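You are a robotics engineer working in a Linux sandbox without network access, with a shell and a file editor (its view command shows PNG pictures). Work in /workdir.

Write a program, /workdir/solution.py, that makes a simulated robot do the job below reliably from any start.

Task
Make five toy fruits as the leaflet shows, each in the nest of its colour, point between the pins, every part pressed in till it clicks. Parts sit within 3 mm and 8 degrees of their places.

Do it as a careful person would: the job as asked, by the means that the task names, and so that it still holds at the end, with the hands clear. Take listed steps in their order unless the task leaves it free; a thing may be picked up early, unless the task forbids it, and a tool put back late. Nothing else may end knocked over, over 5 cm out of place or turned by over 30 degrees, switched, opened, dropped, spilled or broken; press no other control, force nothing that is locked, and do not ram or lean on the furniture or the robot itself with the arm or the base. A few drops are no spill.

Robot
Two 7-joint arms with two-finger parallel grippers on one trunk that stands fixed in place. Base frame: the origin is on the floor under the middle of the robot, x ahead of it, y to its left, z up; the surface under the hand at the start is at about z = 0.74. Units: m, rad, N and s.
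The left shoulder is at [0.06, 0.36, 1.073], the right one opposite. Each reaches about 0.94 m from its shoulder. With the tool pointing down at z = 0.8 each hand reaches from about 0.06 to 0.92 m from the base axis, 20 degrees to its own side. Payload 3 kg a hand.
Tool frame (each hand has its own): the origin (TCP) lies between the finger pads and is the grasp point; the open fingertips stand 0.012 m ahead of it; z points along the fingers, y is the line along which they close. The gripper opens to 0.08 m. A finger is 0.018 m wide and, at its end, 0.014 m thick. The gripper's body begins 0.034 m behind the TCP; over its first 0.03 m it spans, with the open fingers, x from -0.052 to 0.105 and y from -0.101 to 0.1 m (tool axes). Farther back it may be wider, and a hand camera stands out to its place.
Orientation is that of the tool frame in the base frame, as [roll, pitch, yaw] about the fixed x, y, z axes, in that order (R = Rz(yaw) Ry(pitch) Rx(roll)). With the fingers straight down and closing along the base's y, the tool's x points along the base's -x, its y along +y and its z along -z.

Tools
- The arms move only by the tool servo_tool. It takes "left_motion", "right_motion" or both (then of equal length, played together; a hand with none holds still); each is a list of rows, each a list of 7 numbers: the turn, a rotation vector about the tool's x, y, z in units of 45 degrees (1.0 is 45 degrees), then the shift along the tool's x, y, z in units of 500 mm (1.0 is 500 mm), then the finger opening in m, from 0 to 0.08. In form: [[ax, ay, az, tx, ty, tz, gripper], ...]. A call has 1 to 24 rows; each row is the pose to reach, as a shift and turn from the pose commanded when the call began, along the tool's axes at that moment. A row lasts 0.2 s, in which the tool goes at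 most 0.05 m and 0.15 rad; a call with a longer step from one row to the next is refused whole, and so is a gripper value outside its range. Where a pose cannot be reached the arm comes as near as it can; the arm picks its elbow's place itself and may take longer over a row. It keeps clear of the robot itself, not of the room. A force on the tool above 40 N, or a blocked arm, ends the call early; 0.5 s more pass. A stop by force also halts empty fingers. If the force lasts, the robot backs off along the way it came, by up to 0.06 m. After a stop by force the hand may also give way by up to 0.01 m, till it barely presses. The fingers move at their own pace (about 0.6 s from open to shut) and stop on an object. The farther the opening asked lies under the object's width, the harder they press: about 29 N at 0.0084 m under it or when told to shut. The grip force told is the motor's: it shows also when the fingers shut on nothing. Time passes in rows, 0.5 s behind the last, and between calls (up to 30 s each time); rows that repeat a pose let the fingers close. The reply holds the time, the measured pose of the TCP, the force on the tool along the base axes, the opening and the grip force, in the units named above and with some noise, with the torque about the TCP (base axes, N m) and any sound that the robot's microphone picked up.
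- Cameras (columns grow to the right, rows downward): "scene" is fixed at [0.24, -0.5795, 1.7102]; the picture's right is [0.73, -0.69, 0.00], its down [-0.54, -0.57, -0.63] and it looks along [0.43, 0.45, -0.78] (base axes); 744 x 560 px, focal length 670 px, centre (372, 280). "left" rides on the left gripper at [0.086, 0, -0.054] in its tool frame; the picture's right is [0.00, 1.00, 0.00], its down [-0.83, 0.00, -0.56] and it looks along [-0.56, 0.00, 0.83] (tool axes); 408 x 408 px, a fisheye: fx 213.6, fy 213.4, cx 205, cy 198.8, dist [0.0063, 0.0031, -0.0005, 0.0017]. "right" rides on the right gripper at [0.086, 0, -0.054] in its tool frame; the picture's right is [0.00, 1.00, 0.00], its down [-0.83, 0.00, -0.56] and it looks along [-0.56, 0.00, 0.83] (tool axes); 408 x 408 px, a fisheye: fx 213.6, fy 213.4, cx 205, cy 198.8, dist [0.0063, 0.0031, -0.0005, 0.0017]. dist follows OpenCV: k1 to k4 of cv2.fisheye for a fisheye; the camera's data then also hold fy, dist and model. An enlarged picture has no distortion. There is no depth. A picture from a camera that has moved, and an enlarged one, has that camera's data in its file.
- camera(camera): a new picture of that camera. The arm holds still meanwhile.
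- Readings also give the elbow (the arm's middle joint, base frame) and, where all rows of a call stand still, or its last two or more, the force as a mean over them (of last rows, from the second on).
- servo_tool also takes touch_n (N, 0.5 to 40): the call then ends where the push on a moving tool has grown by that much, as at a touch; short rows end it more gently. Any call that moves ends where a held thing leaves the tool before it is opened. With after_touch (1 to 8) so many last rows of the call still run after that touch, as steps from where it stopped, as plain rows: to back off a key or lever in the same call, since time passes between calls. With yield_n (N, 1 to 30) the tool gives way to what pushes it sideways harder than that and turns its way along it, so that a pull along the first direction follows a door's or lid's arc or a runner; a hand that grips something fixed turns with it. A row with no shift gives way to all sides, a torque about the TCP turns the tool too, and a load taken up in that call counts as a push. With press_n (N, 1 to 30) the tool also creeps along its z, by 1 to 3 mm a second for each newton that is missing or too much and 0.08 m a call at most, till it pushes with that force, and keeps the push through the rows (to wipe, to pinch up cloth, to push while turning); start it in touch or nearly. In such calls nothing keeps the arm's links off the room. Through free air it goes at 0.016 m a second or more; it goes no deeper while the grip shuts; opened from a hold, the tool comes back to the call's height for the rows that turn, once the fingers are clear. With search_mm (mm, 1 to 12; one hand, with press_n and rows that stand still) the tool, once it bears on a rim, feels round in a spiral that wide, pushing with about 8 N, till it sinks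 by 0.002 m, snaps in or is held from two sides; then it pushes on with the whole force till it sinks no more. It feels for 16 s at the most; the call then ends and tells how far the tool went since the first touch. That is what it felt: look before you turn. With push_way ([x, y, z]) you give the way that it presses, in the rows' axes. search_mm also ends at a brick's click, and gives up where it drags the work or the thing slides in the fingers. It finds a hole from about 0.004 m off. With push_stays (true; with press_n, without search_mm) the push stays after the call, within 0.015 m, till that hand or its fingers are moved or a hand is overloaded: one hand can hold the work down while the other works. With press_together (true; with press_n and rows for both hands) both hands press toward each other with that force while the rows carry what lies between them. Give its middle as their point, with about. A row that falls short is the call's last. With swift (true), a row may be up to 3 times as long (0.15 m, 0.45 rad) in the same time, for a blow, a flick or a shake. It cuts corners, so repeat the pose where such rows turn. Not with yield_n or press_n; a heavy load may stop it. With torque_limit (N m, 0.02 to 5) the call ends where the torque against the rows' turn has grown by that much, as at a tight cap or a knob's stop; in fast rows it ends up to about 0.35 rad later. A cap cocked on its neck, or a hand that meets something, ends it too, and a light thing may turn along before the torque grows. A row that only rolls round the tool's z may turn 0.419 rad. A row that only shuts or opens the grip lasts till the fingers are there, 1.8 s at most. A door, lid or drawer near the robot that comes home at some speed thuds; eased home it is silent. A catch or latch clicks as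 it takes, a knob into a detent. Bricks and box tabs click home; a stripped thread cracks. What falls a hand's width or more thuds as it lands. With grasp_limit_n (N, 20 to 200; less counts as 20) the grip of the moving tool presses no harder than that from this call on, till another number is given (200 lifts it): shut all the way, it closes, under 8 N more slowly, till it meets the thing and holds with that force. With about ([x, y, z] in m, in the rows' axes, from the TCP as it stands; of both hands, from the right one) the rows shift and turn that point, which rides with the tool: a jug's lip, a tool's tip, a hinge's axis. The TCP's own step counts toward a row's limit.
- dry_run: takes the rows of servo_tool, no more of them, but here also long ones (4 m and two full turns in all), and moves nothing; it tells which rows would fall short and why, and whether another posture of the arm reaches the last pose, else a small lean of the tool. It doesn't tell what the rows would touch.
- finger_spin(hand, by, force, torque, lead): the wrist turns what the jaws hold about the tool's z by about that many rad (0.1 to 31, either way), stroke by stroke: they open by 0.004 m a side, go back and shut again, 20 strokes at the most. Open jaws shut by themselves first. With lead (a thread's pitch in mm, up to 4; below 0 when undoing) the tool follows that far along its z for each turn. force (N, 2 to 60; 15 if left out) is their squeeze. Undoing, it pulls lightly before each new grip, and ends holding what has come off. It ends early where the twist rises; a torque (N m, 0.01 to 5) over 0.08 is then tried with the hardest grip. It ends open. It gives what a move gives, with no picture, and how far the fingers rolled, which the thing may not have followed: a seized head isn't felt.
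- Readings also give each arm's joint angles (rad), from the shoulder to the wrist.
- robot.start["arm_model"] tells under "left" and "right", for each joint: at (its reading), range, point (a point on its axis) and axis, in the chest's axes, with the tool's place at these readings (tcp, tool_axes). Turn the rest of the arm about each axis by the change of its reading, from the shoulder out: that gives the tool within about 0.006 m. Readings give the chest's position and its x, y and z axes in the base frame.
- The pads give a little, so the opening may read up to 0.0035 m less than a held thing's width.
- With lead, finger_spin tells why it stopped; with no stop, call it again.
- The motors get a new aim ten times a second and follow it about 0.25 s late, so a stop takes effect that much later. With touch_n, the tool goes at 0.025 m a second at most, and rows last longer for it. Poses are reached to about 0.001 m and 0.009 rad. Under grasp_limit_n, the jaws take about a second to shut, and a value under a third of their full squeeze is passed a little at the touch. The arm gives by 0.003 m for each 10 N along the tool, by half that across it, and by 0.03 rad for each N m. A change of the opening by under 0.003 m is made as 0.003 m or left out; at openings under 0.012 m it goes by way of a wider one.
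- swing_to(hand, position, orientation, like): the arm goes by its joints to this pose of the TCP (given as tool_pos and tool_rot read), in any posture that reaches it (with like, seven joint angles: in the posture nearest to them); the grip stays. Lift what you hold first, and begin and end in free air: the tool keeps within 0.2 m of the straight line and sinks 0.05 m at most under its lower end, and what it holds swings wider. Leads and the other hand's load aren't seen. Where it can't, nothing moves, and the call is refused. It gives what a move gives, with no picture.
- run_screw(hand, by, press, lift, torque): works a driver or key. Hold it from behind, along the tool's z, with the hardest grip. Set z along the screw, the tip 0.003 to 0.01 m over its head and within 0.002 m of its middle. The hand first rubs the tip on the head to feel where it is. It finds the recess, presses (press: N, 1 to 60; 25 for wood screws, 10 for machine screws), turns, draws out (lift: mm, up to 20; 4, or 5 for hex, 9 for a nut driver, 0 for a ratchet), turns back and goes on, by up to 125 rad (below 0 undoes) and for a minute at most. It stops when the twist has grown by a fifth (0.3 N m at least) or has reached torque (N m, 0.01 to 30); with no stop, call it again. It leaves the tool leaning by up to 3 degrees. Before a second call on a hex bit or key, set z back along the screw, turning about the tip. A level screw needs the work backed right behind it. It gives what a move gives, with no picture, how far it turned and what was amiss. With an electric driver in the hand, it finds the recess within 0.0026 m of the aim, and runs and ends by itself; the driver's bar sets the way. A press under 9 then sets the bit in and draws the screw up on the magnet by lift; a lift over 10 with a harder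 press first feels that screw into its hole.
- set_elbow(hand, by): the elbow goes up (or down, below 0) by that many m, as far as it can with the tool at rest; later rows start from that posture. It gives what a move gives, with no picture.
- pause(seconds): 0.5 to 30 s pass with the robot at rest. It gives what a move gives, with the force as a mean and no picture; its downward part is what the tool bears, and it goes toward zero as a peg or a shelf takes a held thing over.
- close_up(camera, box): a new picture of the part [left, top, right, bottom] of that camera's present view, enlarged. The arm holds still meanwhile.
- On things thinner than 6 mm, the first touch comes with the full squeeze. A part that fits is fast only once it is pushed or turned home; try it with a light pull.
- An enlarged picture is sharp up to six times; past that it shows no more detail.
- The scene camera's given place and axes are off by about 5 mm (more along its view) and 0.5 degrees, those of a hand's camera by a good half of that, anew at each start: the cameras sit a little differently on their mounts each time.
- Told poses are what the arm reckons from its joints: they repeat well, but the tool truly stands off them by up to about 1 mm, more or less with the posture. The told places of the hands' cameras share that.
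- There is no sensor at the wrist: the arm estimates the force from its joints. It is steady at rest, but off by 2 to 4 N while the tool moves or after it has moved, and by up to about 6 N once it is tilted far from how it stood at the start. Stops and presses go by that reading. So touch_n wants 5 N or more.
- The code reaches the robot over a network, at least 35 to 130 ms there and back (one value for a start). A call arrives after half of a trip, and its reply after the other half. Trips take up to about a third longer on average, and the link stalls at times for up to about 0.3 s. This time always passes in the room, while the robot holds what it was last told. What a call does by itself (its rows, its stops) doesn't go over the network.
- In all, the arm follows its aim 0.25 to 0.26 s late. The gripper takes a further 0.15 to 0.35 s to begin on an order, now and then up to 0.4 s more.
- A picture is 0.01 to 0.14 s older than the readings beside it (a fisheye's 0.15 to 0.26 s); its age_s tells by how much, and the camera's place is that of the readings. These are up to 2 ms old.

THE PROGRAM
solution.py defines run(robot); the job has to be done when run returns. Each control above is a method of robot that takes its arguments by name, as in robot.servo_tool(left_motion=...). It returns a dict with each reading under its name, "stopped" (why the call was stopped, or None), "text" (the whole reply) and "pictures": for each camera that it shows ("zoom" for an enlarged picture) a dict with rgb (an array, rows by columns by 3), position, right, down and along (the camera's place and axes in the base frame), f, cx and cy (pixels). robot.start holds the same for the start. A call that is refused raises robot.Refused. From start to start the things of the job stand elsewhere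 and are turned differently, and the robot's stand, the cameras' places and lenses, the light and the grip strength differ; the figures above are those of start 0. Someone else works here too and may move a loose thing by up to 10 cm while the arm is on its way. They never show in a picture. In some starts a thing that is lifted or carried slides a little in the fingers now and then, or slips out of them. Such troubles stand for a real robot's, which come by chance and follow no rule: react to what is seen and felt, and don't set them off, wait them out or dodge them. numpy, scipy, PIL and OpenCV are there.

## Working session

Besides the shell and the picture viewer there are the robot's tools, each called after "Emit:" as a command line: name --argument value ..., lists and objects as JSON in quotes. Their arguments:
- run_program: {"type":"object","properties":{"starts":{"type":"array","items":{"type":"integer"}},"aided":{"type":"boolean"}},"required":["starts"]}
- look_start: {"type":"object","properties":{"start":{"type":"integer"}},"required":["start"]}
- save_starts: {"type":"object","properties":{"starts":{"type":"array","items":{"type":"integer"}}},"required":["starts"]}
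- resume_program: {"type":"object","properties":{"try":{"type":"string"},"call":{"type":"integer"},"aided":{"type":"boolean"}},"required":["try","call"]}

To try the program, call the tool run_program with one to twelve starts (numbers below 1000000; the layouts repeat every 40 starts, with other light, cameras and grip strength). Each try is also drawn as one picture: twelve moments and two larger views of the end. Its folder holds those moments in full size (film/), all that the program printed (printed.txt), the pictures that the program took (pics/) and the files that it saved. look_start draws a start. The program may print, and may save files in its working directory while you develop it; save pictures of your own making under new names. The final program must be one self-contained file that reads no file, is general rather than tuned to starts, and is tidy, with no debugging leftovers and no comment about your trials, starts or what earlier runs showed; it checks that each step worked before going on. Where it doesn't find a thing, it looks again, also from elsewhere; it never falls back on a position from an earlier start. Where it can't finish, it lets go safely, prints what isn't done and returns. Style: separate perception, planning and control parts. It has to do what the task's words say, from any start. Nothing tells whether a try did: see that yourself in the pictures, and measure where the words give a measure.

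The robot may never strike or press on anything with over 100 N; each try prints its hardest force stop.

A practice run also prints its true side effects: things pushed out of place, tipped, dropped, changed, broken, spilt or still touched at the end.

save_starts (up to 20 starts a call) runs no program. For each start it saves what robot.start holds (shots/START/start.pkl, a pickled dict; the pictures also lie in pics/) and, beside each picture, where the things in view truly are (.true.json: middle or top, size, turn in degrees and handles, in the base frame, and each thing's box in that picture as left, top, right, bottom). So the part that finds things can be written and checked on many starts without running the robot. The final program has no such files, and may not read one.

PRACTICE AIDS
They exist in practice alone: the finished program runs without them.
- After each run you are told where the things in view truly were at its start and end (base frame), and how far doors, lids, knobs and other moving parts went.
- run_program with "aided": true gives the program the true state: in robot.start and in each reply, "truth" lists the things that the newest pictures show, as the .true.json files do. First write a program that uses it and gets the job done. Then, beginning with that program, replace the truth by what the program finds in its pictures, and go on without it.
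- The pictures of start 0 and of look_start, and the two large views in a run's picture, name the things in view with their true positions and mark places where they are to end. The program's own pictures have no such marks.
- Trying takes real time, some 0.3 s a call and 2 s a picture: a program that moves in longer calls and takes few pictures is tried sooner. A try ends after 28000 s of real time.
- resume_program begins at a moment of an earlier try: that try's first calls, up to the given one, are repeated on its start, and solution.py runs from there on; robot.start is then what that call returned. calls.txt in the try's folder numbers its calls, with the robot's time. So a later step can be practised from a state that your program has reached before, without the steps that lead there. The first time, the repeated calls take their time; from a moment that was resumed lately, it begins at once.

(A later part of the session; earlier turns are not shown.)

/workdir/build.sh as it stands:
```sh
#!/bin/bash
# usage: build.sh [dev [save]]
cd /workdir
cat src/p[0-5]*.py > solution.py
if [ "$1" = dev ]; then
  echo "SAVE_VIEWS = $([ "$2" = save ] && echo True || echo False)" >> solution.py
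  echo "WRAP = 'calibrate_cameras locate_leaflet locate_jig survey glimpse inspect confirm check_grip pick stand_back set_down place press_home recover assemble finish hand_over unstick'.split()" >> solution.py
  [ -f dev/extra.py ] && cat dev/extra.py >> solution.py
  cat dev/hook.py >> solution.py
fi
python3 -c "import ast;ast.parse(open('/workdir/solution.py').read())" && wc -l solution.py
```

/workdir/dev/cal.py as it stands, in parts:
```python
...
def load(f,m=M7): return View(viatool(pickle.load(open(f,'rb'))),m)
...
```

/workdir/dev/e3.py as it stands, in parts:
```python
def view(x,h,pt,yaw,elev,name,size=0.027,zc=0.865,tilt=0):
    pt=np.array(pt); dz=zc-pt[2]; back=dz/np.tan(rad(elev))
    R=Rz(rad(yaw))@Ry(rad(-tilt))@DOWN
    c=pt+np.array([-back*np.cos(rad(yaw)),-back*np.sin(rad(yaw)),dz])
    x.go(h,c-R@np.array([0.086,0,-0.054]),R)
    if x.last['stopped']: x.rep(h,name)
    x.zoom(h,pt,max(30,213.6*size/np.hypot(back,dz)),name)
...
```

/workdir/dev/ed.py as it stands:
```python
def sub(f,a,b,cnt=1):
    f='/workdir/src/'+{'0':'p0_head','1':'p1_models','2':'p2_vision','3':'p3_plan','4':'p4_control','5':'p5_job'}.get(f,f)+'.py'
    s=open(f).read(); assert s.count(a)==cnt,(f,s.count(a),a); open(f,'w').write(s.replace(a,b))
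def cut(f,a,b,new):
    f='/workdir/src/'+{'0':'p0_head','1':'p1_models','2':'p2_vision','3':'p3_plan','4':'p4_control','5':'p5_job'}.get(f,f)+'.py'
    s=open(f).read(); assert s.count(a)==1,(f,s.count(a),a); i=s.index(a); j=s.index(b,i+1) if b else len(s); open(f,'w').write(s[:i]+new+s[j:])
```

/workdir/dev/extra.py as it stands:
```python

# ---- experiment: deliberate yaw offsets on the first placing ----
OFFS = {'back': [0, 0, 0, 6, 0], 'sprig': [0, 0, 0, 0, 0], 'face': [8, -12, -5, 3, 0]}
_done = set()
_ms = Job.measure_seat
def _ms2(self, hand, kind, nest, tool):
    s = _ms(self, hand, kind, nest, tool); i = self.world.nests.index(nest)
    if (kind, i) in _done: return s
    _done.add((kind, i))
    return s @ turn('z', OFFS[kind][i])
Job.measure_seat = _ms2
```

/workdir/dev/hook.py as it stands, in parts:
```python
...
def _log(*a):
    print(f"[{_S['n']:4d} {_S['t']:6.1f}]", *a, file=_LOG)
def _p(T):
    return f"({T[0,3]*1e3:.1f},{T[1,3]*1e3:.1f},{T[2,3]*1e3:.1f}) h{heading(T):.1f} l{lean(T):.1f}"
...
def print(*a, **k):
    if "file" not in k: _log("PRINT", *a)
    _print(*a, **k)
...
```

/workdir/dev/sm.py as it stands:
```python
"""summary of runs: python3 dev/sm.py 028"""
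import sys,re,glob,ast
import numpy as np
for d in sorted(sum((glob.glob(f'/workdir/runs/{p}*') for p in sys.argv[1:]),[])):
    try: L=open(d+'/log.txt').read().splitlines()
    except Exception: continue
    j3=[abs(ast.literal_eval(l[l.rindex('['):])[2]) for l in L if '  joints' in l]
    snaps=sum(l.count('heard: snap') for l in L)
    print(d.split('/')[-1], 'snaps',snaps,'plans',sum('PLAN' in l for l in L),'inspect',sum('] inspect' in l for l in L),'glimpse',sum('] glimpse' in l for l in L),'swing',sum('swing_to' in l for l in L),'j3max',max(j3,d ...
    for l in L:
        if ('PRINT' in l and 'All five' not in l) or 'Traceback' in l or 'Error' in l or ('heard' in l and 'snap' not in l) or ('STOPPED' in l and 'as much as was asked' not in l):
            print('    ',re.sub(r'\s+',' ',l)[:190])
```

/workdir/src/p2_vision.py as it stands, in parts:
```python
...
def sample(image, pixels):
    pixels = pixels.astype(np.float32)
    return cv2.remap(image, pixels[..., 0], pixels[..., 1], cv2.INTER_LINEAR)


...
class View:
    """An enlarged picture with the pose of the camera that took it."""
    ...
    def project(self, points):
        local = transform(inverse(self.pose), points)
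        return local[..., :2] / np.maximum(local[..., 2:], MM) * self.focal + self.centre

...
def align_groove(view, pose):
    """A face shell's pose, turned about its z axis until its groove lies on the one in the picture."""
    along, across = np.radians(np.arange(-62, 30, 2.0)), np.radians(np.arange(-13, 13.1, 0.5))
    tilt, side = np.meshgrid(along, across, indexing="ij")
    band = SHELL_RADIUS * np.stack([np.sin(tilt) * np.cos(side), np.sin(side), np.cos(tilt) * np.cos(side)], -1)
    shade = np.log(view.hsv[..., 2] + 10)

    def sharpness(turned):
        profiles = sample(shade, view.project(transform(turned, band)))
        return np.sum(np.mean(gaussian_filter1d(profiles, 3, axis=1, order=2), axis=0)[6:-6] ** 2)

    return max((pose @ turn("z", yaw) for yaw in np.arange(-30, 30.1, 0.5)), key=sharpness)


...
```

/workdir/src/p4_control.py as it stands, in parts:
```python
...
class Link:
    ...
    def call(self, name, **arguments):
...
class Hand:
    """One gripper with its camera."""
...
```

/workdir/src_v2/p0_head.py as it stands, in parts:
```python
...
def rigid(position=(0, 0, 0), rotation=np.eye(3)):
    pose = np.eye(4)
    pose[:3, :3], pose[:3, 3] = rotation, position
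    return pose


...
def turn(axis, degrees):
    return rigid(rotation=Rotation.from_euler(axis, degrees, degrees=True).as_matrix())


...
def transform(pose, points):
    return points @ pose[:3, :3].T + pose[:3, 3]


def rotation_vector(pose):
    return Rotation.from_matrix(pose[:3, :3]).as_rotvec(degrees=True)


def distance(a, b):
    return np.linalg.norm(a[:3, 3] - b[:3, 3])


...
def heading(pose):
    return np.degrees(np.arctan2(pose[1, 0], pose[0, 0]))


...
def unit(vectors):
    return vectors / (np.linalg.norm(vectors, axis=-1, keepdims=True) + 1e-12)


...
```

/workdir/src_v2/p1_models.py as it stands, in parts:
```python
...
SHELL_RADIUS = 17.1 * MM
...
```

```bash
cd /workdir && python3 dev/sm.py 043; grep -h -E "PLAN|groove|press_n|heard|press_home|stand_back|slide" -A0 runs/043_start16/log.txt | grep -v '^--' | cut -c1-170 | head -0; awk '/stand_back/{p=1} p&&/find1|groove/{print} /PLAN/{p=0; print} /press_n|heard/{print} /slide/{print}' runs/043_start16/log.txt | cut -c1-165
```

```text
043_start16 snaps 15 plans 23 inspect 2 glimpse 4 swing 1 j3max 0.592 [ 775 1093.5] END cpu 64.030244239
043_start17 snaps 15 plans 20 inspect 0 glimpse 2 swing 0 j3max 0.501 [ 686  982.5] END cpu 46.406607897
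[  56   45.8] PLAN orange back shell at (652.9,138.2,760.2) h6.9 l0.5: left DEEP_HOLD az0 p0  -> seat cost 0 0.7s
[  71   68.9]   slide d[ 0.7  0.5 -0.5] r[-0.  0.  0.] 0.033
[  82   83.4]   find1 back orange q0.98 (624.7,-60.2,771.6) h-2.6 l0.3 ERR [ 0.3 -0.3  7.6] yaw 0.4 [orange back shell] 0.2s
[  84   85.0]   find1 back orange q0.98 (624.6,-60.0,771.6) h-2.6 l0.3 ERR [ 0.2 -0.1  7.6] yaw 0.4 [orange back shell] 0.2s
[  90   94.3]    call servo_tool {'press_n': 16}  ['heard: snap'] [-5.0, 2.4, 16.8] [0.625, -0.0607, 0.783] 0.0178
[  92   96.8] PLAN sprig at (727.8,-69.9,758.1) h5.6 l5.5: left LEAF_HOLD az0 p0  -> seat cost 18 0.3s
[ 106  117.1]   slide d[-1.  -0.3  0.5] r[ 0.1  0.1 -0.9] 0.0387
[ 116  129.6]   find1 sprig leaf q0.93 (605.1,-59.2,772.3) h-1.8 l0.5 ERR [-0.5 -0.2  0.3] yaw 0.2 [dark leaf sprig] 0.2s
[ 118  131.1]   find1 sprig leaf q0.92 (605.0,-59.1,772.4) h-1.7 l0.5 ERR [-0.6 -0.1  0.4] yaw 0.3 [dark leaf sprig] 0.2s
[ 124  140.8]    call servo_tool {'press_n': 16}  ['heard: snap'] [-5.3, 1.0, 15.4] [0.6102, -0.06, 0.786] 0.0
[ 126  143.3] PLAN orange face shell at (548.8,-455.5,760.8) h-18.3 l1.1: right TIP_HOLD az0 p0  -> seat cost 5 1.0s
[ 143  170.9]   slide d[ 0.4 -0.2 -0.6] r[-0. -0.  0.] 0.033
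[ 154  184.5]   find1 face orange q1.00 (624.5,-60.1,772.4) h5.1 l0.7 ERR [ 0.1  0.2 -8.7] yaw 0.1 [orange face shell] 0.2s
[ 154  184.5]   groove (624.5,-60.1,772.4) h5.1 l0.7 -> (624.5,-60.1,772.4) h3.1 l0.7 ERR [ 0.1  0.1 -8.7] yaw -1.9 [orange face shell]
[ 154  184.5] PLAN orange face shell at (624.5,-60.1,772.4) h3.1 l0.7: right TIP_HOLD az0 p0  -> seat cost 0 1.5s
[ 166  202.2]   slide d[0.4 0.1 0.1] r[-0. -0.  0.] 0.033
[ 176  214.7]   find1 face orange q1.00 (624.3,-60.4,772.4) h1.9 l0.3 ERR [-0.1 -0.3 -8.6] yaw -1.1 [orange face shell] 0.3s
[ 176  214.7]   groove (624.3,-60.4,772.4) h1.9 l0.3 -> (624.3,-60.4,772.4) h1.4 l0.3 ERR [-0.1 -0.3 -8.6] yaw -1.6 [orange face shell]
[ 176  214.7] PLAN orange face shell at (624.3,-60.4,772.4) h1.4 l0.3: right TIP_HOLD az0 p0  -> seat cost 0 1.5s
[ 186  229.7]   slide d[ 0.1  0.4 -1.1] r[ 1.1 -0.2  1.4] 0.033
[ 196  242.2]   find1 face orange q1.00 (624.5,-60.0,772.5) h2.3 l0.6 ERR [ 0.1  0.2 -8.5] yaw -0.7 [orange face shell] 0.2s
[ 196  242.2]   groove (624.5,-60.0,772.5) h2.3 l0.6 -> (624.5,-60.0,772.5) h0.8 l0.6 ERR [ 0.1  0.1 -8.5] yaw -2.2 [orange face shell]
[ 196  242.2] PLAN orange face shell at (624.5,-60.0,772.5) h0.8 l0.6: right TIP_HOLD az0 p0  -> seat cost 0 1.5s
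[ 206  257.4]   slide d[ 0.3  0.5 -0.2] r[1.6 0.1 3.3] 0.033
[ 215  268.9]   find1 face orange q1.00 (624.8,-60.5,772.5) h-2.9 l0.3 ERR [ 0.4 -0.6 -8.5] yaw 0.1 [orange face shell] 0.2s
[ 215  268.9]   groove (624.8,-60.5,772.5) h-2.9 l0.3 -> (624.8,-60.5,772.5) h-5.4 l0.3 ERR [ 0.4 -0.8 -8.5] yaw -2.4 [orange face shell]
[ 217  270.5]   find1 face orange q1.00 (624.8,-60.4,772.4) h-3.1 l0.5 ERR [ 0.4 -0.6 -8.7] yaw -0.1 [orange face shell] 0.2s
[ 217  270.5]   groove (624.8,-60.4,772.4) h-3.1 l0.5 -> (624.8,-60.4,772.4) h-5.6 l0.5 ERR [ 0.4 -0.7 -8.7] yaw -2.6 [orange face shell]
[ 223  280.3]    call servo_tool {'press_n': 16}  ['heard: snap'] [-6.4, -2.8, 16.3] [0.6248, -0.0604, 0.8] 0.0
[ 225  283.0] PLAN yellow back shell at (749.6,41.2,756.4) h-28.5 l5.3: left DEEP_HOLD az0 p0  -> seat cost 9 0.5s
[ 243  312.6]   slide d[ 0.2 -0.  -0.3] r[ 0. -0.  0.] 0.033
[ 252  323.7]   find1 back yellow q0.94 (624.7,-121.7,771.4) h0.3 l0.3 ERR [0.3 0.3 7.4] yaw 0.3 [yellow back shell] 0.2s
[ 254  325.2]   find1 back yellow q0.97 (624.4,-121.9,771.6) h0.2 l0.3 ERR [-0.   0.1  7.6] yaw 0.2 [yellow back shell] 0.2s
[ 260  334.7]    call servo_tool {'press_n': 16}  ['heard: snap'] [-6.6, 5.2, 17.2] [0.6245, -0.122, 0.783] 0.018
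[ 262  337.3] PLAN red back shell at (640.1,76.9,759.1) h51.2 l1.3: right DEEP_HOLD az0 p0  -> seat cost 6 0.8s
[ 279  370.4]   slide d[ 0.5 -0.  -0.7] r[-0.  0. -0.] 0.033
[ 290  383.8]   find1 back red q0.88 (624.4,-184.5,771.2) h0.3 l0.2 ERR [ 0.  -0.5  7.3] yaw -0.7 [red back shell] 0.2s
[ 292  385.4]   find1 back red q0.88 (624.6,-184.5,771.3) h0.2 l0.2 ERR [ 0.2 -0.5  7.3] yaw -0.8 [red back shell] 0.2s
[ 298  394.7]    call servo_tool {'press_n': 16}  ['heard: snap'] [-4.2, -0.1, 14.9] [0.6251, -0.1848, 0.7828] 0.0183
[ 300  397.3] PLAN purple back shell at (760.9,101.2,760.2) h141.9 l0.9: left DEEP_HOLD az0 p0  -> table cost 50 0.5s
[ 320  444.9]   find1 back purple q0.89 (481.3,16.0,756.3) h0.1 l0.5 ERR [ 0.9 -0.   8.3] yaw 0.1 [purple back shell] 0.2s
[ 320  444.9] PLAN purple back shell at (481.3,16.0,756.3) h0.1 l0.5: right DEEP_HOLD az0 p0  -> seat cost 4 0.9s
[ 373  515.1] PLAN purple back shell at (515.0,85.9,755.7) h12.6 l0.5: right DEEP_HOLD az0 p0  -> seat cost 5 0.7s
[ 390  551.2]   slide d[0.1 0.3 0.1] r[-0. -0. -0.] 0.0332
[ 399  562.4]   find1 back purple q0.92 (624.9,-246.3,771.3) h3.1 l0.3 ERR [ 0.4 -0.2  7.3] yaw 0.1 [purple back shell] 0.2s
[ 401  564.1]   find1 back purple q0.92 (624.6,-246.6,771.3) h3.0 l0.3 ERR [ 0.2 -0.4  7.4] yaw -0.0 [purple back shell] 0.2s
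[ 407  573.3]    call servo_tool {'press_n': 16}  ['heard: snap'] [-3.9, -0.9, 14.5] [0.6253, -0.2468, 0.7828] 0.0178
[ 409  575.9] PLAN green back shell at (700.7,89.0,760.4) h-76.3 l1.1: right DEEP_HOLD az12 p0  -> seat cost 8 0.5s
[ 422  598.9]   slide d[ 0.7  0.2 -0.7] r[-0.  0.  0.] 0.0328
[ 433  613.2]   find1 back green q0.95 (624.8,-308.5,771.3) h0.2 l0.2 ERR [ 0.4 -0.4  7.3] yaw 0.2 [green back shell] 0.2s
[ 435  615.1]   find1 back green q0.94 (624.9,-308.2,771.3) h0.1 l0.2 ERR [ 0.5 -0.2  7.3] yaw 0.1 [green back shell] 0.2s
[ 440  623.3]    call servo_tool {'press_n': 16}  ['heard: snap'] [-4.5, -1.7, 15.1] [0.6249, -0.3085, 0.7828] 0.018
[ 442  625.9] PLAN sprig at (731.3,-128.2,758.2) h-4.8 l5.7: right LEAF_HOLD az0 p5  -> seat cost 6 0.2s
[ 456  646.8]   slide d[-0.4 -0.  -0.2] r[-0.  0.  0.] 0.0387
[ 467  660.0]   find1 sprig leaf q0.92 (604.5,-122.5,772.1) h0.8 l0.4 ERR [-1.1 -0.5  0.1] yaw -0.2 [dark leaf sprig] 0.1s
[ 469  661.6]   find1 sprig leaf q0.94 (604.8,-122.3,771.9) h0.7 l0.5 ERR [-0.8 -0.3 -0.1] yaw -0.3 [dark leaf sprig] 0.1s
[ 475  671.4]    call servo_tool {'press_n': 16}  ['heard: snap'] [-4.1, -1.7, 16.7] [0.6094, -0.1214, 0.7857] 0.0
[ 477  674.0] PLAN sprig at (733.1,-191.7,758.0) h4.0 l5.8: right LEAF_HOLD az0 p0  -> seat cost 2 0.1s
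[ 491  694.8]   slide d[-0.3  0.3  0.8] r[ 0. -0. -0.] 0.0387
[ 502  708.1]   find1 sprig leaf q0.91 (604.2,-184.5,772.2) h2.8 l0.1 ERR [-1.4 -0.5  0.2] yaw -0.2 [dark leaf sprig] 0.1s
[ 504  709.6]   find1 sprig leaf q0.90 (604.4,-184.4,772.1) h2.9 l0.2 ERR [-1.2 -0.5  0.1] yaw -0.1 [dark leaf sprig] 0.1s
[ 510  719.0]    call servo_tool {'press_n': 16}  ['heard: snap'] [-6.4, -2.5, 16.6] [0.6094, -0.1841, 0.7858] 0.0
[ 512  721.6] PLAN sprig at (735.8,-255.0,757.4) h10.1 l5.9: right LEAF_HOLD az0 p15  -> seat cost 16 0.2s
[ 525  740.4]   slide d[-0.2  0.2  0.2] r[-0.1  0.4 -1.4] 0.0387
[ 536  754.0]   find1 sprig leaf q0.93 (604.5,-247.3,773.0) h4.4 l1.1 ERR [-1.1 -0.4  1. ] yaw -0.6 [dark leaf sprig] 0.1s
[ 538  755.9]   find1 sprig leaf q0.88 (604.5,-247.6,772.3) h4.5 l0.7 ERR [-1.1 -0.7  0.3] yaw -0.5 [dark leaf sprig] 0.1s
[ 544  765.3]    call servo_tool {'press_n': 16}  ['heard: snap'] [-4.7, 1.4, 15.9] [0.6092, -0.2474, 0.7858] 0.0
[ 546  767.9] PLAN sprig at (737.9,-315.0,758.5) h-0.9 l5.5: right LEAF_HOLD az0 p5  -> seat cost 5 0.1s
[ 559  787.4]   slide d[-0.1  0.2  0.4] r[ 0. -0. -0.] 0.0387
[ 569  799.6]   find1 sprig leaf q0.89 (604.2,-308.4,772.2) h0.2 l0.5 ERR [-1.4 -0.4  0.2] yaw 0.2 [dark leaf sprig] 0.1s
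[ 571  801.0]   find1 sprig leaf q0.88 (604.5,-308.3,772.3) h0.2 l0.4 ERR [-1.1 -0.3  0.4] yaw 0.2 [dark leaf sprig] 0.1s
[ 577  810.4]    call servo_tool {'press_n': 16}  ['heard: snap'] [-4.5, -0.2, 16.4] [0.6095, -0.3082, 0.7858] 0.0
[ 579  813.0] PLAN yellow face shell at (615.6,-483.4,759.2) h36.9 l0.7: right TIP_HOLD az0 p0  -> seat cost 1 0.7s
[ 594  836.3]   slide d[ 0.2  0.7 -0.6] r[-0. -0. -0.] 0.033
[ 604  848.9]   find1 face yellow q0.98 (624.9,-122.0,772.0) h-11.8 l0.6 ERR [ 0.4 -0.8 -9.1] yaw 0.2 [yellow face shell] 0.2s
[ 604  848.9]   groove (624.9,-122.0,772.0) h-11.8 l0.6 -> (624.9,-122.0,772.0) h-13.8 l0.6 ERR [ 0.4 -0.9 -9.1] yaw -1.8 [yellow face shell]
[ 604  848.9] PLAN yellow face shell at (624.9,-122.0,772.0) h-13.8 l0.6: right TIP_HOLD az0 p0  -> seat cost 0 1.1s
[ 616  867.0]   slide d[1.  0.2 0.9] r[-2.3  1.1  3.7] 0.033
[ 627  880.8]   find1 face yellow q0.95 (625.2,-122.6,771.6) h-0.3 l0.0 ERR [ 0.8 -0.6 -9.4] yaw -2.3 [yellow face shell] 0.2s
[ 627  880.8]   groove (625.2,-122.6,771.6) h-0.3 l0.0 -> (625.2,-122.6,771.6) h-0.3 l0.0 ERR [ 0.8 -0.6 -9.4] yaw -2.3 [yellow face shell]
[ 629  882.5]   find1 face yellow q0.98 (625.3,-122.3,771.9) h0.7 l0.5 ERR [ 0.9 -0.2 -9.1] yaw -1.3 [yellow face shell] 0.2s
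[ 629  882.5]   groove (625.3,-122.3,771.9) h0.7 l0.5 -> (625.3,-122.3,771.9) h0.7 l0.5 ERR [ 0.9 -0.2 -9.1] yaw -1.3 [yellow face shell]
[ 635  892.0]    call servo_tool {'press_n': 16}  ['heard: snap'] [-2.4, -1.5, 15.1] [0.6259, -0.1221, 0.8002] 0.0
[ 637  894.5] PLAN red face shell at (486.6,-455.3,759.7) h11.1 l3.3: right TIP_HOLD az0 p0  -> seat cost 2 0.7s
[ 651  917.6]   slide d[ 0.  -0.5 -0.2] r[-0. -0.  0.] 0.033
[ 662  931.4]   find1 face red q0.97 (623.8,-184.1,772.6) h-9.1 l0.7 ERR [-0.7  0.4 -8.4] yaw -2.1 [red face shell] 0.2s
[ 662  931.4]   groove (623.8,-184.1,772.6) h-9.1 l0.7 -> (623.8,-184.1,772.6) h-8.1 l0.7 ERR [-0.7  0.4 -8.4] yaw -1.1 [red face shell]
[ 662  931.4] PLAN red face shell at (623.8,-184.1,772.6) h-8.1 l0.7: right TIP_HOLD az0 p0  -> seat cost 0 1.1s
[ 674  948.7]   slide d[ 0.2  0.1 -0. ] r[-0.8  1.7  1.5] 0.033
[ 681  957.4]   find1 face red q0.97 (624.1,-184.2,772.6) h-0.3 l0.0 ERR [-0.3 -0.2 -8.4] yaw -0.3 [red face shell] 0.2s
[ 681  957.4]   groove (624.1,-184.2,772.6) h-0.3 l0.0 -> (624.1,-184.2,772.6) h-1.3 l0.0 ERR [-0.3 -0.3 -8.4] yaw -1.3 [red face shell]
[ 683  959.0]   find1 face red q1.00 (624.1,-184.4,772.5) h0.2 l0.4 ERR [-0.3 -0.4 -8.5] yaw 0.2 [red face shell] 0.2s
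[ 683  959.0]   groove (624.1,-184.4,772.5) h0.2 l0.4 -> (624.1,-184.4,772.5) h-0.8 l0.4 ERR [-0.3 -0.4 -8.5] yaw -0.8 [red face shell]
[ 687  966.4]    call servo_tool {'press_n': 16}  ['heard: snap'] [-4.5, -2.1, 15.1] [0.6248, -0.1845, 0.8] 0.0
[ 689  969.0] PLAN purple face shell at (501.1,-519.7,759.0) h-48.1 l0.7: right TIP_HOLD az0 p0  -> seat cost 1 0.8s
[ 703  992.4]   slide d[ 0.1 -0.5  0.4] r[-0.  0.  0.] 0.033
[ 712 1003.4]   find1 face purple q0.97 (624.0,-246.2,773.0) h11.5 l0.9 ERR [-0.5 -0.5 -8.1] yaw 0.5 [purple face shell] 0.2s
[ 712 1003.4]   groove (624.0,-246.2,773.0) h11.5 l0.9 -> (624.0,-246.2,773.0) h9.5 l0.9 ERR [-0.5 -0.6 -8.1] yaw -1.5 [purple face shell]
[ 712 1003.4] PLAN purple face shell at (624.0,-246.2,773.0) h9.5 l0.9: right TIP_HOLD az0 p0  -> seat cost 1 0.9s
[ 722 1017.7]   slide d[ 0.2  0.3 -0.2] r[ 0.5 -0.8  2.8] 0.033
[ 731 1028.7]   find1 face purple q0.97 (624.0,-246.1,772.5) h6.8 l1.4 ERR [-0.5  0.3 -8.6] yaw 2.8 [purple face shell] 0.2s
[ 731 1028.7]   groove (624.0,-246.1,772.5) h6.8 l1.4 -> (624.0,-246.1,772.5) h2.3 l1.4 ERR [-0.4  0.  -8.6] yaw -1.7 [purple face shell]
[ 733 1030.2]   find1 face purple q0.97 (623.4,-246.0,772.8) h3.7 l1.5 ERR [-1.   0.2 -8.3] yaw -0.3 [purple face shell] 0.2s
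[ 733 1030.2]   groove (623.4,-246.0,772.8) h3.7 l1.5 -> (623.4,-246.0,772.8) h2.2 l1.5 ERR [-1.   0.1 -8.3] yaw -1.8 [purple face shell]
[ 739 1039.5]    call servo_tool {'press_n': 16}  ['heard: snap'] [-4.7, -2.3, 16.8] [0.6245, -0.2458, 0.8] 0.0
[ 741 1042.0] PLAN green face shell at (564.9,-518.9,759.6) h16.3 l0.7: right TIP_HOLD az0 p0  -> seat cost 1 0.7s
[ 754 1063.7]   slide d[ 0.7 -0.3 -0.1] r[-3.7 -0.2  7.7] 0.0328
[ 765 1077.6]   find1 face green q0.98 (624.6,-307.9,772.3) h0.9 l1.1 ERR [ 0.2  0.2 -8.8] yaw 0.9 [green face shell] 0.2s
[ 765 1077.6]   groove (624.6,-307.9,772.3) h0.9 l1.1 -> (624.6,-307.9,772.3) h-1.6 l1.1 ERR [ 0.2  0.  -8.8] yaw -1.6 [green face shell]
[ 767 1079.5]   find1 face green q0.98 (624.7,-307.9,772.4) h-0.7 l1.1 ERR [ 0.3  0.  -8.7] yaw -0.7 [green face shell] 0.2s
[ 767 1079.5]   groove (624.7,-307.9,772.4) h-0.7 l1.1 -> (624.7,-307.9,772.4) h-1.7 l1.1 ERR [ 0.3 -0.  -8.7] yaw -1.7 [green face shell]
[ 772 1087.8]    call servo_tool {'press_n': 16}  ['heard: snap'] [-6.7, -1.5, 15.9] [0.6253, -0.3081, 0.8] 0.0
```

```bash
cd /workdir && cat dev/lib.py | head -30; cat > /tmp/g.py <<'E'
import sys,glob,pickle,numpy as np
src=''.join(open(f).read() for f in sorted(glob.glob('/workdir/src/p[0-2]*.py')))
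exec(src)
D=[]
for f in sorted(glob.glob('/workdir/runs/0*/groove*.pkl')):
    d=pickle.load(open(f,'rb')); v=View(d['picture'],d['pose'],d['white'])
    tr=d['truth']; tr=tr['things'] if isinstance(tr,dict) else tr
    if not tr: continue
    t=min([t for t in tr if 'face' in t['name']],key=lambda t:np.linalg.norm(np.array(t['centre'][:2])-d['guess'][:2,3]))
    D.append((f,v,d['guess'],t['yaw']+90,t['name']))
def groove(view,pose,lo=-62,hi=30,sig=3,order=2,norm=False):
    along, across = np.radians(np.arange(lo, hi, 2.0)), np.radians(np.arange(-13, 13.1, 0.5))
    tilt, side = np.meshgrid(along, across, indexing="ij")
    band = SHELL_RADIUS * np.stack([np.sin(tilt) * np.cos(side), np.sin(side), np.cos(tilt) * np.cos(side)], -1)
    shade = np.log(view.hsv[..., 2] + 10)
    def sharpness(turned):
        p = gaussian_filter1d(sample(shade, view.project(transform(turned, band))), sig, axis=1, order=order)[:,6:-6]
        if norm: p=unit(p-p.mean(1,keepdims=True))
        return np.sum(np.mean(p, axis=0) ** 2)
    return max((pose @ turn("z", yaw) for yaw in np.arange(-30, 30.1, 0.5)), key=sharpness)
print('sil',np.round([heading(g)-y for f,v,g,y,n in D],1))
for kw in [{},dict(norm=True),dict(lo=-50,hi=30),dict(lo=-75,hi=40),dict(lo=-40,hi=40),dict(lo=-75,hi=10),dict(sig=2),dict(sig=5),dict(order=3),dict(order=3,norm=True,lo=-75,hi=40),dict(order=1,norm=True)]:
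    e=np.array([heading(groove(v,g,**kw))-y for f,v,g,y,n in D]); s=np.array(['start16' in d[0] for d in D])
    print(kw,'16: %.1f+-%.1f  17: %.1f+-%.1f max %.1f'%(e[s].mean(),e[s].std(),e[~s].mean(),e[~s].std(),abs(e).max()))
ims=[]
for f,v,g,y,n in D[::4]:
    g=rigid(g[:3,3])@turn('z',y)
    tilt, side = np.meshgrid(np.radians(np.arange(-85,50,0.5)), np.radians(np.arange(-25,25,0.5)), indexing="ij")
    band = SHELL_RADIUS * np.stack([np.sin(tilt) * np.cos(side), np.sin(side), np.cos(tilt) * np.cos(side)], -1)
    p=sample(np.log(v.hsv[...,2]+10),v.project(transform(g,band))); p=p-gaussian_filter1d(p,12,axis=1)
    ims.append(np.clip(128+p*900,0,255).astype(np.uint8))
cv2.imwrite('/tmp/m.png',cv2.resize(np.hstack(ims),None,fx=1.5,fy=1.5))
E
python3 /tmp/g.py
```

```text
import glob,pickle,sys,time
for _f in sorted(glob.glob('/workdir/src/p[0-4]*.py')): exec(compile(open(_f).read(),_f,'exec'))
np.set_printoptions(precision=2,suppress=True,linewidth=170)
def loadview(f,mount=np.zeros(6),white=np.ones(3,np.float32)):
    d=pickle.load(open(f,'rb')); h=d['hand']; st=d['state']; tool=rigid(st[h+'_tool_pos'],Rotation.from_euler('xyz',st[h+'_tool_rot']).as_matrix())
    v=View(d,tool@CAMERA_MOUNT@twist(mount),white); v.tool=tool; v.hand=h; v.opening=st[h+'_opening']; v.rgb=d['rgb']; return v
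def truepose(t):
    k='back' if 'back' in t['name'] else 'face' if 'face' in t['name'] else 'sprig'; T=rigid(t['centre'])@turn('z',t['yaw']+90); c=t['name'].split()[0].replace('dark','leaf')
    if k=='sprig': return k,c,T@shift(0.0006)@turn('y',-6)
    T=T@shift(-0.0036); T[2,3]=0.7597 if k=='back' else 0.7593; return k,c,T
def draw(v,shape,pose,text='',col=(255,255,255),im=None):
    if im is None: im=np.clip(v.image*1.2,0,255).astype(np.uint8)
    if pose is not None:
        for a in v.project(transform(pose,shape.outline(v,pose)[0]))[::2]: cv2.circle(im,tuple(np.rint(np.clip(a,-999,999)).astype(int).tolist()),1,col,-1)
    cv2.putText(im,text,(2,14),0,0.5,(0,255,255),1); return im
def sheet(ims,cols=6,out='/tmp/m.png',scale=0.75):
    ims=[cv2.resize(i,(int(408*scale),)*2,interpolation=cv2.INTER_AREA) for i in ims]; ims+=[ims[0]*0]*(-len(ims)%cols)
    cv2.imwrite(out,np.vstack([np.hstack(ims[k:k+cols]) for k in range(0,len(ims),cols)])[...,::-1])
sil [ 0.1 -0.7 -1.1 -0.6 -0.7 -0.4  0.1 -0.1  0.2 -1.9 -2.3 -1.3 -2.1 -1.2
 -0.3  0.2  0.5  1.7  2.8 -0.3  0.9 -0.7 -2.  -0.6 -0.3  0.3 -2.6 -2.9
  2.5 -0.5  0.3  0.  -0.5 -2.8 12.9 12.   0.1  1.7]
{} 16: -1.7+-0.5  17: -1.4+-0.7 max 3.0
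{'norm': True} 16: -1.4+-0.5  17: -1.1+-0.5 max 2.1
{'lo': -50, 'hi': 30} 16: -1.9+-0.4  17: -1.6+-0.7 max 3.0
{'lo': -75, 'hi': 40} 16: -1.4+-0.7  17: -1.3+-1.3 max 4.5
{'lo': -40, 'hi': 40} 16: -1.7+-1.0  17: -1.4+-1.8 max 5.5
{'lo': -75, 'hi': 10} 16: -1.4+-0.5  17: -1.2+-0.4 max 2.4
{'sig': 2} 16: -1.8+-0.5  17: -1.4+-0.6 max 3.0
{'sig': 5} 16: -1.3+-0.5  17: -0.9+-0.8 max 2.5
{'order': 3} 16: -1.8+-0.4  17: -1.5+-0.6 max 3.0
{'order': 3, 'norm': True, 'lo': -75, 'hi': 40} 16: -1.1+-0.6  17: -1.2+-0.7 max 3.0
{'order': 1, 'norm': True} 16: -0.9+-0.5  17: -0.5+-0.6 max 1.9
```

View /tmp/m.png

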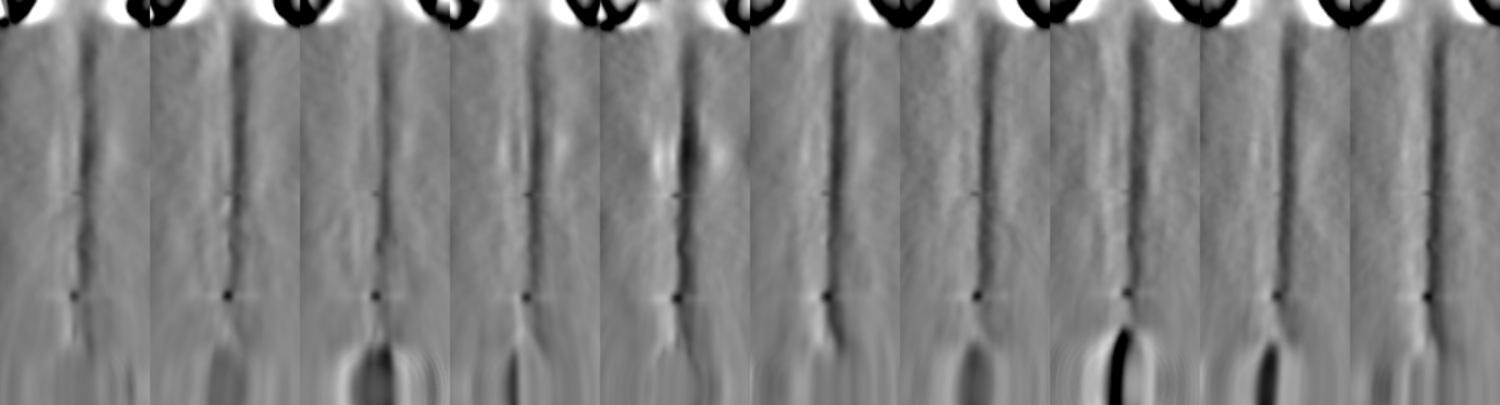

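```bash
cd /workdir && sed -i "s/^for kw in \[.*$/for kw in [dict(order=1,norm=True,lo=lo,hi=hi,sig=sig) for lo,hi in ((-72,10),(-72,0),(-62,20),(-72,24)) for sig in (3,5)]:/" /tmp/g.py && python3 /tmp/g.py | tail -8
cd dev && python3 - <<'E'
from ed import *
cut('2','''    along, across = np.radians(np.arange(-62''','''    return max((pose @ turn("z", yaw) for yaw''','''    along, across = np.radians(np.mgrid[-72:20:2, -10:10.1:0.5])
    band = np.stack([np.sin(along) * np.cos(across), np.sin(across), np.cos(along) * np.cos(across)], -1)
    shade = np.log(view.hsv[..., 2] + 10)

    def sharpness(turned):
        profiles = sample(shade, view.project(transform(turned, SHELL_RADIUS * band)))
        slopes = gaussian_filter1d(profiles, 3, axis=1, order=1, mode="nearest")
        return np.linalg.norm(unit(slopes - slopes.mean(1, keepdims=True)).mean(0))

''')
E
cat >> /tmp/g.py <<'E'
e=np.array([heading(align_groove(v,g))-y for f,v,g,y,n in D]); print('final',e.mean(),e.std(),abs(e).max())
E
sed -i 's/^for kw in \[.*$/for kw in []:/' /tmp/g.py; python3 /tmp/g.py | tail -1
cat > /workdir/dev/x_drop.py <<'E'

# ---- experiment: every part is let go once, at a random row of its first carry ----
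import os
_rng = np.random.default_rng()
_dropped = set()
DROP_KINDS = globals().get('DROP_KINDS', ('back', 'sprig', 'face'))
_play = Hand.play
def _play2(self, steps, **options):
    part = self.load
    moving = [k for k, s in enumerate(steps) if k == 0 or distance(s, steps[k - 1]) > 0.002]
    if part is not None and not options and id(part) not in _dropped and part.kind in DROP_KINDS and distance(steps[-1], np.eye(4)) > 0.008:
        hits = [k for k in moving if _rng.random() < 0.05]
        if hits:
            k = hits[0]; _dropped.add(id(part))
            steps = steps[:k + 4]; steps += steps[-1:] * (k + 4 - len(steps))
            rows = [[*map(float, np.r_[rotation_vector(s) / 45, s[:3, 3] / 0.5]), 0.0 if i < k - 1 else float(self.opening + 0.012)] for i, s in enumerate(steps)]
            self.link.call("servo_tool", **{self.side + "_motion": rows})
            self.link.call("pause", seconds=0.5)
            _log('DROP', str(part), _p(self.pose))
            return _play(self, [np.eye(4)] * 3)
    return _play(self, steps, **options)
Hand.play = _play2
E
cd /workdir; cp dev/x_drop.py dev/extra.py; ./build.sh dev
```

```text
{'order': 1, 'norm': True, 'lo': -72, 'hi': 10, 'sig': 3} 16: -1.4+-0.5  17: -1.0+-0.4 max 2.6
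{'order': 1, 'norm': True, 'lo': -72, 'hi': 10, 'sig': 5} 16: -1.7+-0.6  17: -1.1+-0.4 max 3.1
{'order': 1, 'norm': True, 'lo': -72, 'hi': 0, 'sig': 3} 16: -1.6+-0.7  17: -1.3+-0.4 max 3.1
{'order': 1, 'norm': True, 'lo': -72, 'hi': 0, 'sig': 5} 16: -1.9+-0.8  17: -1.6+-0.5 max 3.6
{'order': 1, 'norm': True, 'lo': -62, 'hi': 20, 'sig': 3} 16: -1.7+-0.5  17: -1.2+-0.5 max 2.9
{'order': 1, 'norm': True, 'lo': -62, 'hi': 20, 'sig': 5} 16: -1.5+-0.5  17: -0.9+-0.5 max 2.9
{'order': 1, 'norm': True, 'lo': -72, 'hi': 24, 'sig': 3} 16: -1.4+-0.5  17: -1.1+-0.4 max 2.4
{'order': 1, 'norm': True, 'lo': -72, 'hi': 24, 'sig': 5} 16: -1.2+-0.5  17: -0.8+-0.4 max 2.4
final -1.4819448632678303 0.5166832798269735 2.914855653019041
1796 solution.py
```

Emit:
run_program --starts '[18,19]' --aided true

```text
start 18: the program ran to its end; ended at 2326 s after 1532 calls; force stops 0; side effects: none; picture: runs/044_start18/film.png
truly, at the start (base frame, m): orange back shell middle [0.493, 0.231, 0.752], turned -30.0 degrees; dark leaf sprig middle [0.745, 0.089, 0.758], turned -86.0 degrees; orange face shell middle [0.649, -0.315, 0.768], turned -141.0 degrees; yellow back shell middle [0.629, 0.245, 0.752], turned -70.0 degrees; dark leaf sprig middle [0.745, 0.029, 0.758], turned -97.0 degrees; yellow face shell middle [0.689, -0.371, 0.768], turned -86.0 degrees; red back shell middle [0.531, 0.183, 0.752], turned 15.0 degrees; dark leaf sprig middle [0.745, -0.034, 0.758], turned -88.0 degrees; red face shell middle [0.597, -0.279, 0.768], turned -111.0 degrees; purple back shell middle [0.583, 0.29, 0.752], turned 105.0 degrees; dark leaf sprig middle [0.745, -0.097, 0.758], turned -82.0 degrees; purple face shell middle [0.571, -0.341, 0.768], turned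 -171.0 degrees; green back shell middle [0.562, 0.235, 0.752], turned -115.0 degrees; dark leaf sprig middle [0.745, -0.158, 0.758], turned -93.0 degrees; green face shell middle [0.627, -0.374, 0.768], turned -106.0 degrees; sprig rest middle [0.745, -0.034, 0.748], turned -90.0 degrees
truly, at the end (base frame, m): orange back shell middle [0.628, 0.09, 0.762], turned -90.0 degrees; dark leaf sprig middle [0.605, 0.09, 0.771], turned -89.0 degrees; orange face shell middle [0.628, 0.09, 0.78], turned -91.0 degrees; yellow back shell middle [0.628, 0.028, 0.762], turned -89.0 degrees; dark leaf sprig middle [0.605, 0.028, 0.771], turned -92.0 degrees; yellow face shell middle [0.628, 0.028, 0.78], turned -88.0 degrees; red back shell middle [0.628, -0.034, 0.762], turned -88.0 degrees; dark leaf sprig middle [0.624, -0.035, 0.77], turned -89.0 degrees; red face shell middle [0.596, -0.279, 0.768], turned -111.0 degrees; purple back shell middle [0.628, -0.096, 0.762], turned -89.0 degrees; dark leaf sprig middle [0.596, -0.077, 0.754], turned -143.0 degrees; purple face shell middle [0.628, -0.096, 0.78], turned -88.0 degrees; green back shell middle [0.628, -0.158, 0.762], turned -88.0 degrees; dark leaf sprig middle [0.605, -0.159, 0.771], turned -88.0 degrees; green face shell middle [0.628, -0.158, 0.78], turned -87.0 degrees; peg board middle [0.629, -0.338, 0.756], turned -121.0 degrees
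orange fruit: the sprig slipped out of the fingers
orange fruit: the orange face shell slipped out of the fingers
orange fruit: the fingers met something beside the orange face shell
yellow fruit: the yellow back shell slipped out of the fingers
purple fruit: the purple back shell slipped out of the fingers
purple fruit: the purple back shell slipped out of the fingers
green fruit: the green back shell slipped out of the fingers
yellow fruit: the sprig has shifted in the fingers
yellow fruit: the sprig slipped out of the fingers
red fruit: the sprig slipped out of the fingers
The sprig of the red fruit was not found.
green fruit: the sprig slipped out of the fingers
yellow fruit: the yellow face shell slipped out of the fingers
yellow fruit: the fingers met something beside the yellow face shell
yellow fruit: the fingers met something beside the yellow face shell
yellow fruit: the fingers met something beside the yellow face shell
yellow fruit: the fingers met something beside the yellow face shell
yellow fruit: the fingers met something beside the yellow face shell
yellow fruit: the fingers met something beside the yellow face shell
yellow fruit: the fingers met something beside the yellow face shell
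purple fruit: the purple face shell slipped out of the fingers
purple fruit: the fingers met something beside the purple face shell
purple fruit: the fingers met something beside the purple face shell
purple fruit: the fingers met something beside the purple face shell
green fruit: the green face shell slipped out of the fingers
Not done: red sprig, red face
calls 1532 time 2326.3

start 19: the program ran to its end; ended at 1874 s after 1376 calls; force stops 0; side effects: none; picture: runs/044_start19/film.png
truly, at the start (base frame, m): orange back shell middle [0.548, 0.132, 0.752], turned -65.0 degrees; dark leaf sprig middle [0.78, -0.037, 0.758], turned -85.0 degrees; orange face shell middle [0.74, -0.427, 0.768], turned -116.0 degrees; yellow back shell middle [0.669, 0.067, 0.752], turned -105.0 degrees; dark leaf sprig middle [0.781, -0.098, 0.758], turned -96.0 degrees; yellow face shell middle [0.8, -0.461, 0.768], turned -61.0 degrees; red back shell middle [0.553, 0.072, 0.752], turned -20.0 degrees; dark leaf sprig middle [0.782, -0.161, 0.758], turned -87.0 degrees; red face shell middle [0.677, -0.416, 0.768], turned -86.0 degrees; purple back shell middle [0.657, 0.13, 0.752], turned 70.0 degrees; dark leaf sprig middle [0.783, -0.224, 0.758], turned -81.0 degrees; purple face shell middle [0.68, -0.484, 0.768], turned -146.0 degrees; green back shell middle [0.607, 0.097, 0.752], turned -150.0 degrees; dark leaf sprig middle [0.784, -0.284, 0.758], turned -92.0 degrees; green face shell middle [0.745, -0.49, 0.768], turned -81.0 degrees; sprig rest middle [0.782, -0.161, 0.748], turned -89.0 degrees
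truly, at the end (base frame, m): orange back shell middle [0.628, -0.06, 0.762], turned -93.0 degrees; dark leaf sprig middle [0.605, -0.059, 0.771], turned -91.0 degrees; orange face shell middle [0.628, -0.06, 0.78], turned -92.0 degrees; yellow back shell middle [0.628, -0.122, 0.762], turned -91.0 degrees; dark leaf sprig middle [0.605, -0.122, 0.771], turned -92.0 degrees; yellow face shell middle [0.628, -0.122, 0.78], turned -92.0 degrees; red back shell middle [0.628, -0.184, 0.762], turned -92.0 degrees; dark leaf sprig middle [0.605, -0.183, 0.771], turned -92.0 degrees; red face shell middle [0.628, -0.184, 0.78], turned -93.0 degrees; purple back shell middle [0.628, -0.246, 0.762], turned -90.0 degrees; dark leaf sprig middle [0.605, -0.246, 0.771], turned -91.0 degrees; purple face shell middle [0.628, -0.246, 0.78], turned -92.0 degrees; green back shell middle [0.628, -0.308, 0.762], turned -92.0 degrees; dark leaf sprig middle [0.605, -0.307, 0.771], turned -95.0 degrees; green face shell middle [0.628, -0.308, 0.78], turned -92.0 degrees; blender jug middle [0.565, 0.7, 0.776], turned -90.0 degrees
orange fruit: the orange back shell slipped out of the fingers
orange fruit: the sprig slipped out of the fingers
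yellow fruit: the yellow back shell slipped out of the fingers
red fruit: the red back shell slipped out of the fingers
purple fruit: the purple back shell slipped out of the fingers
yellow fruit: the sprig slipped out of the fingers
red fruit: the sprig slipped out of the fingers
green fruit: the sprig slipped out of the fingers
yellow fruit: the yellow face shell slipped out of the fingers
red fruit: the red face shell slipped out of the fingers
purple fruit: the purple face shell slipped out of the fingers
green fruit: the green face shell slipped out of the fingers
All five fruits are made.
calls 1376 time 1873.9
```

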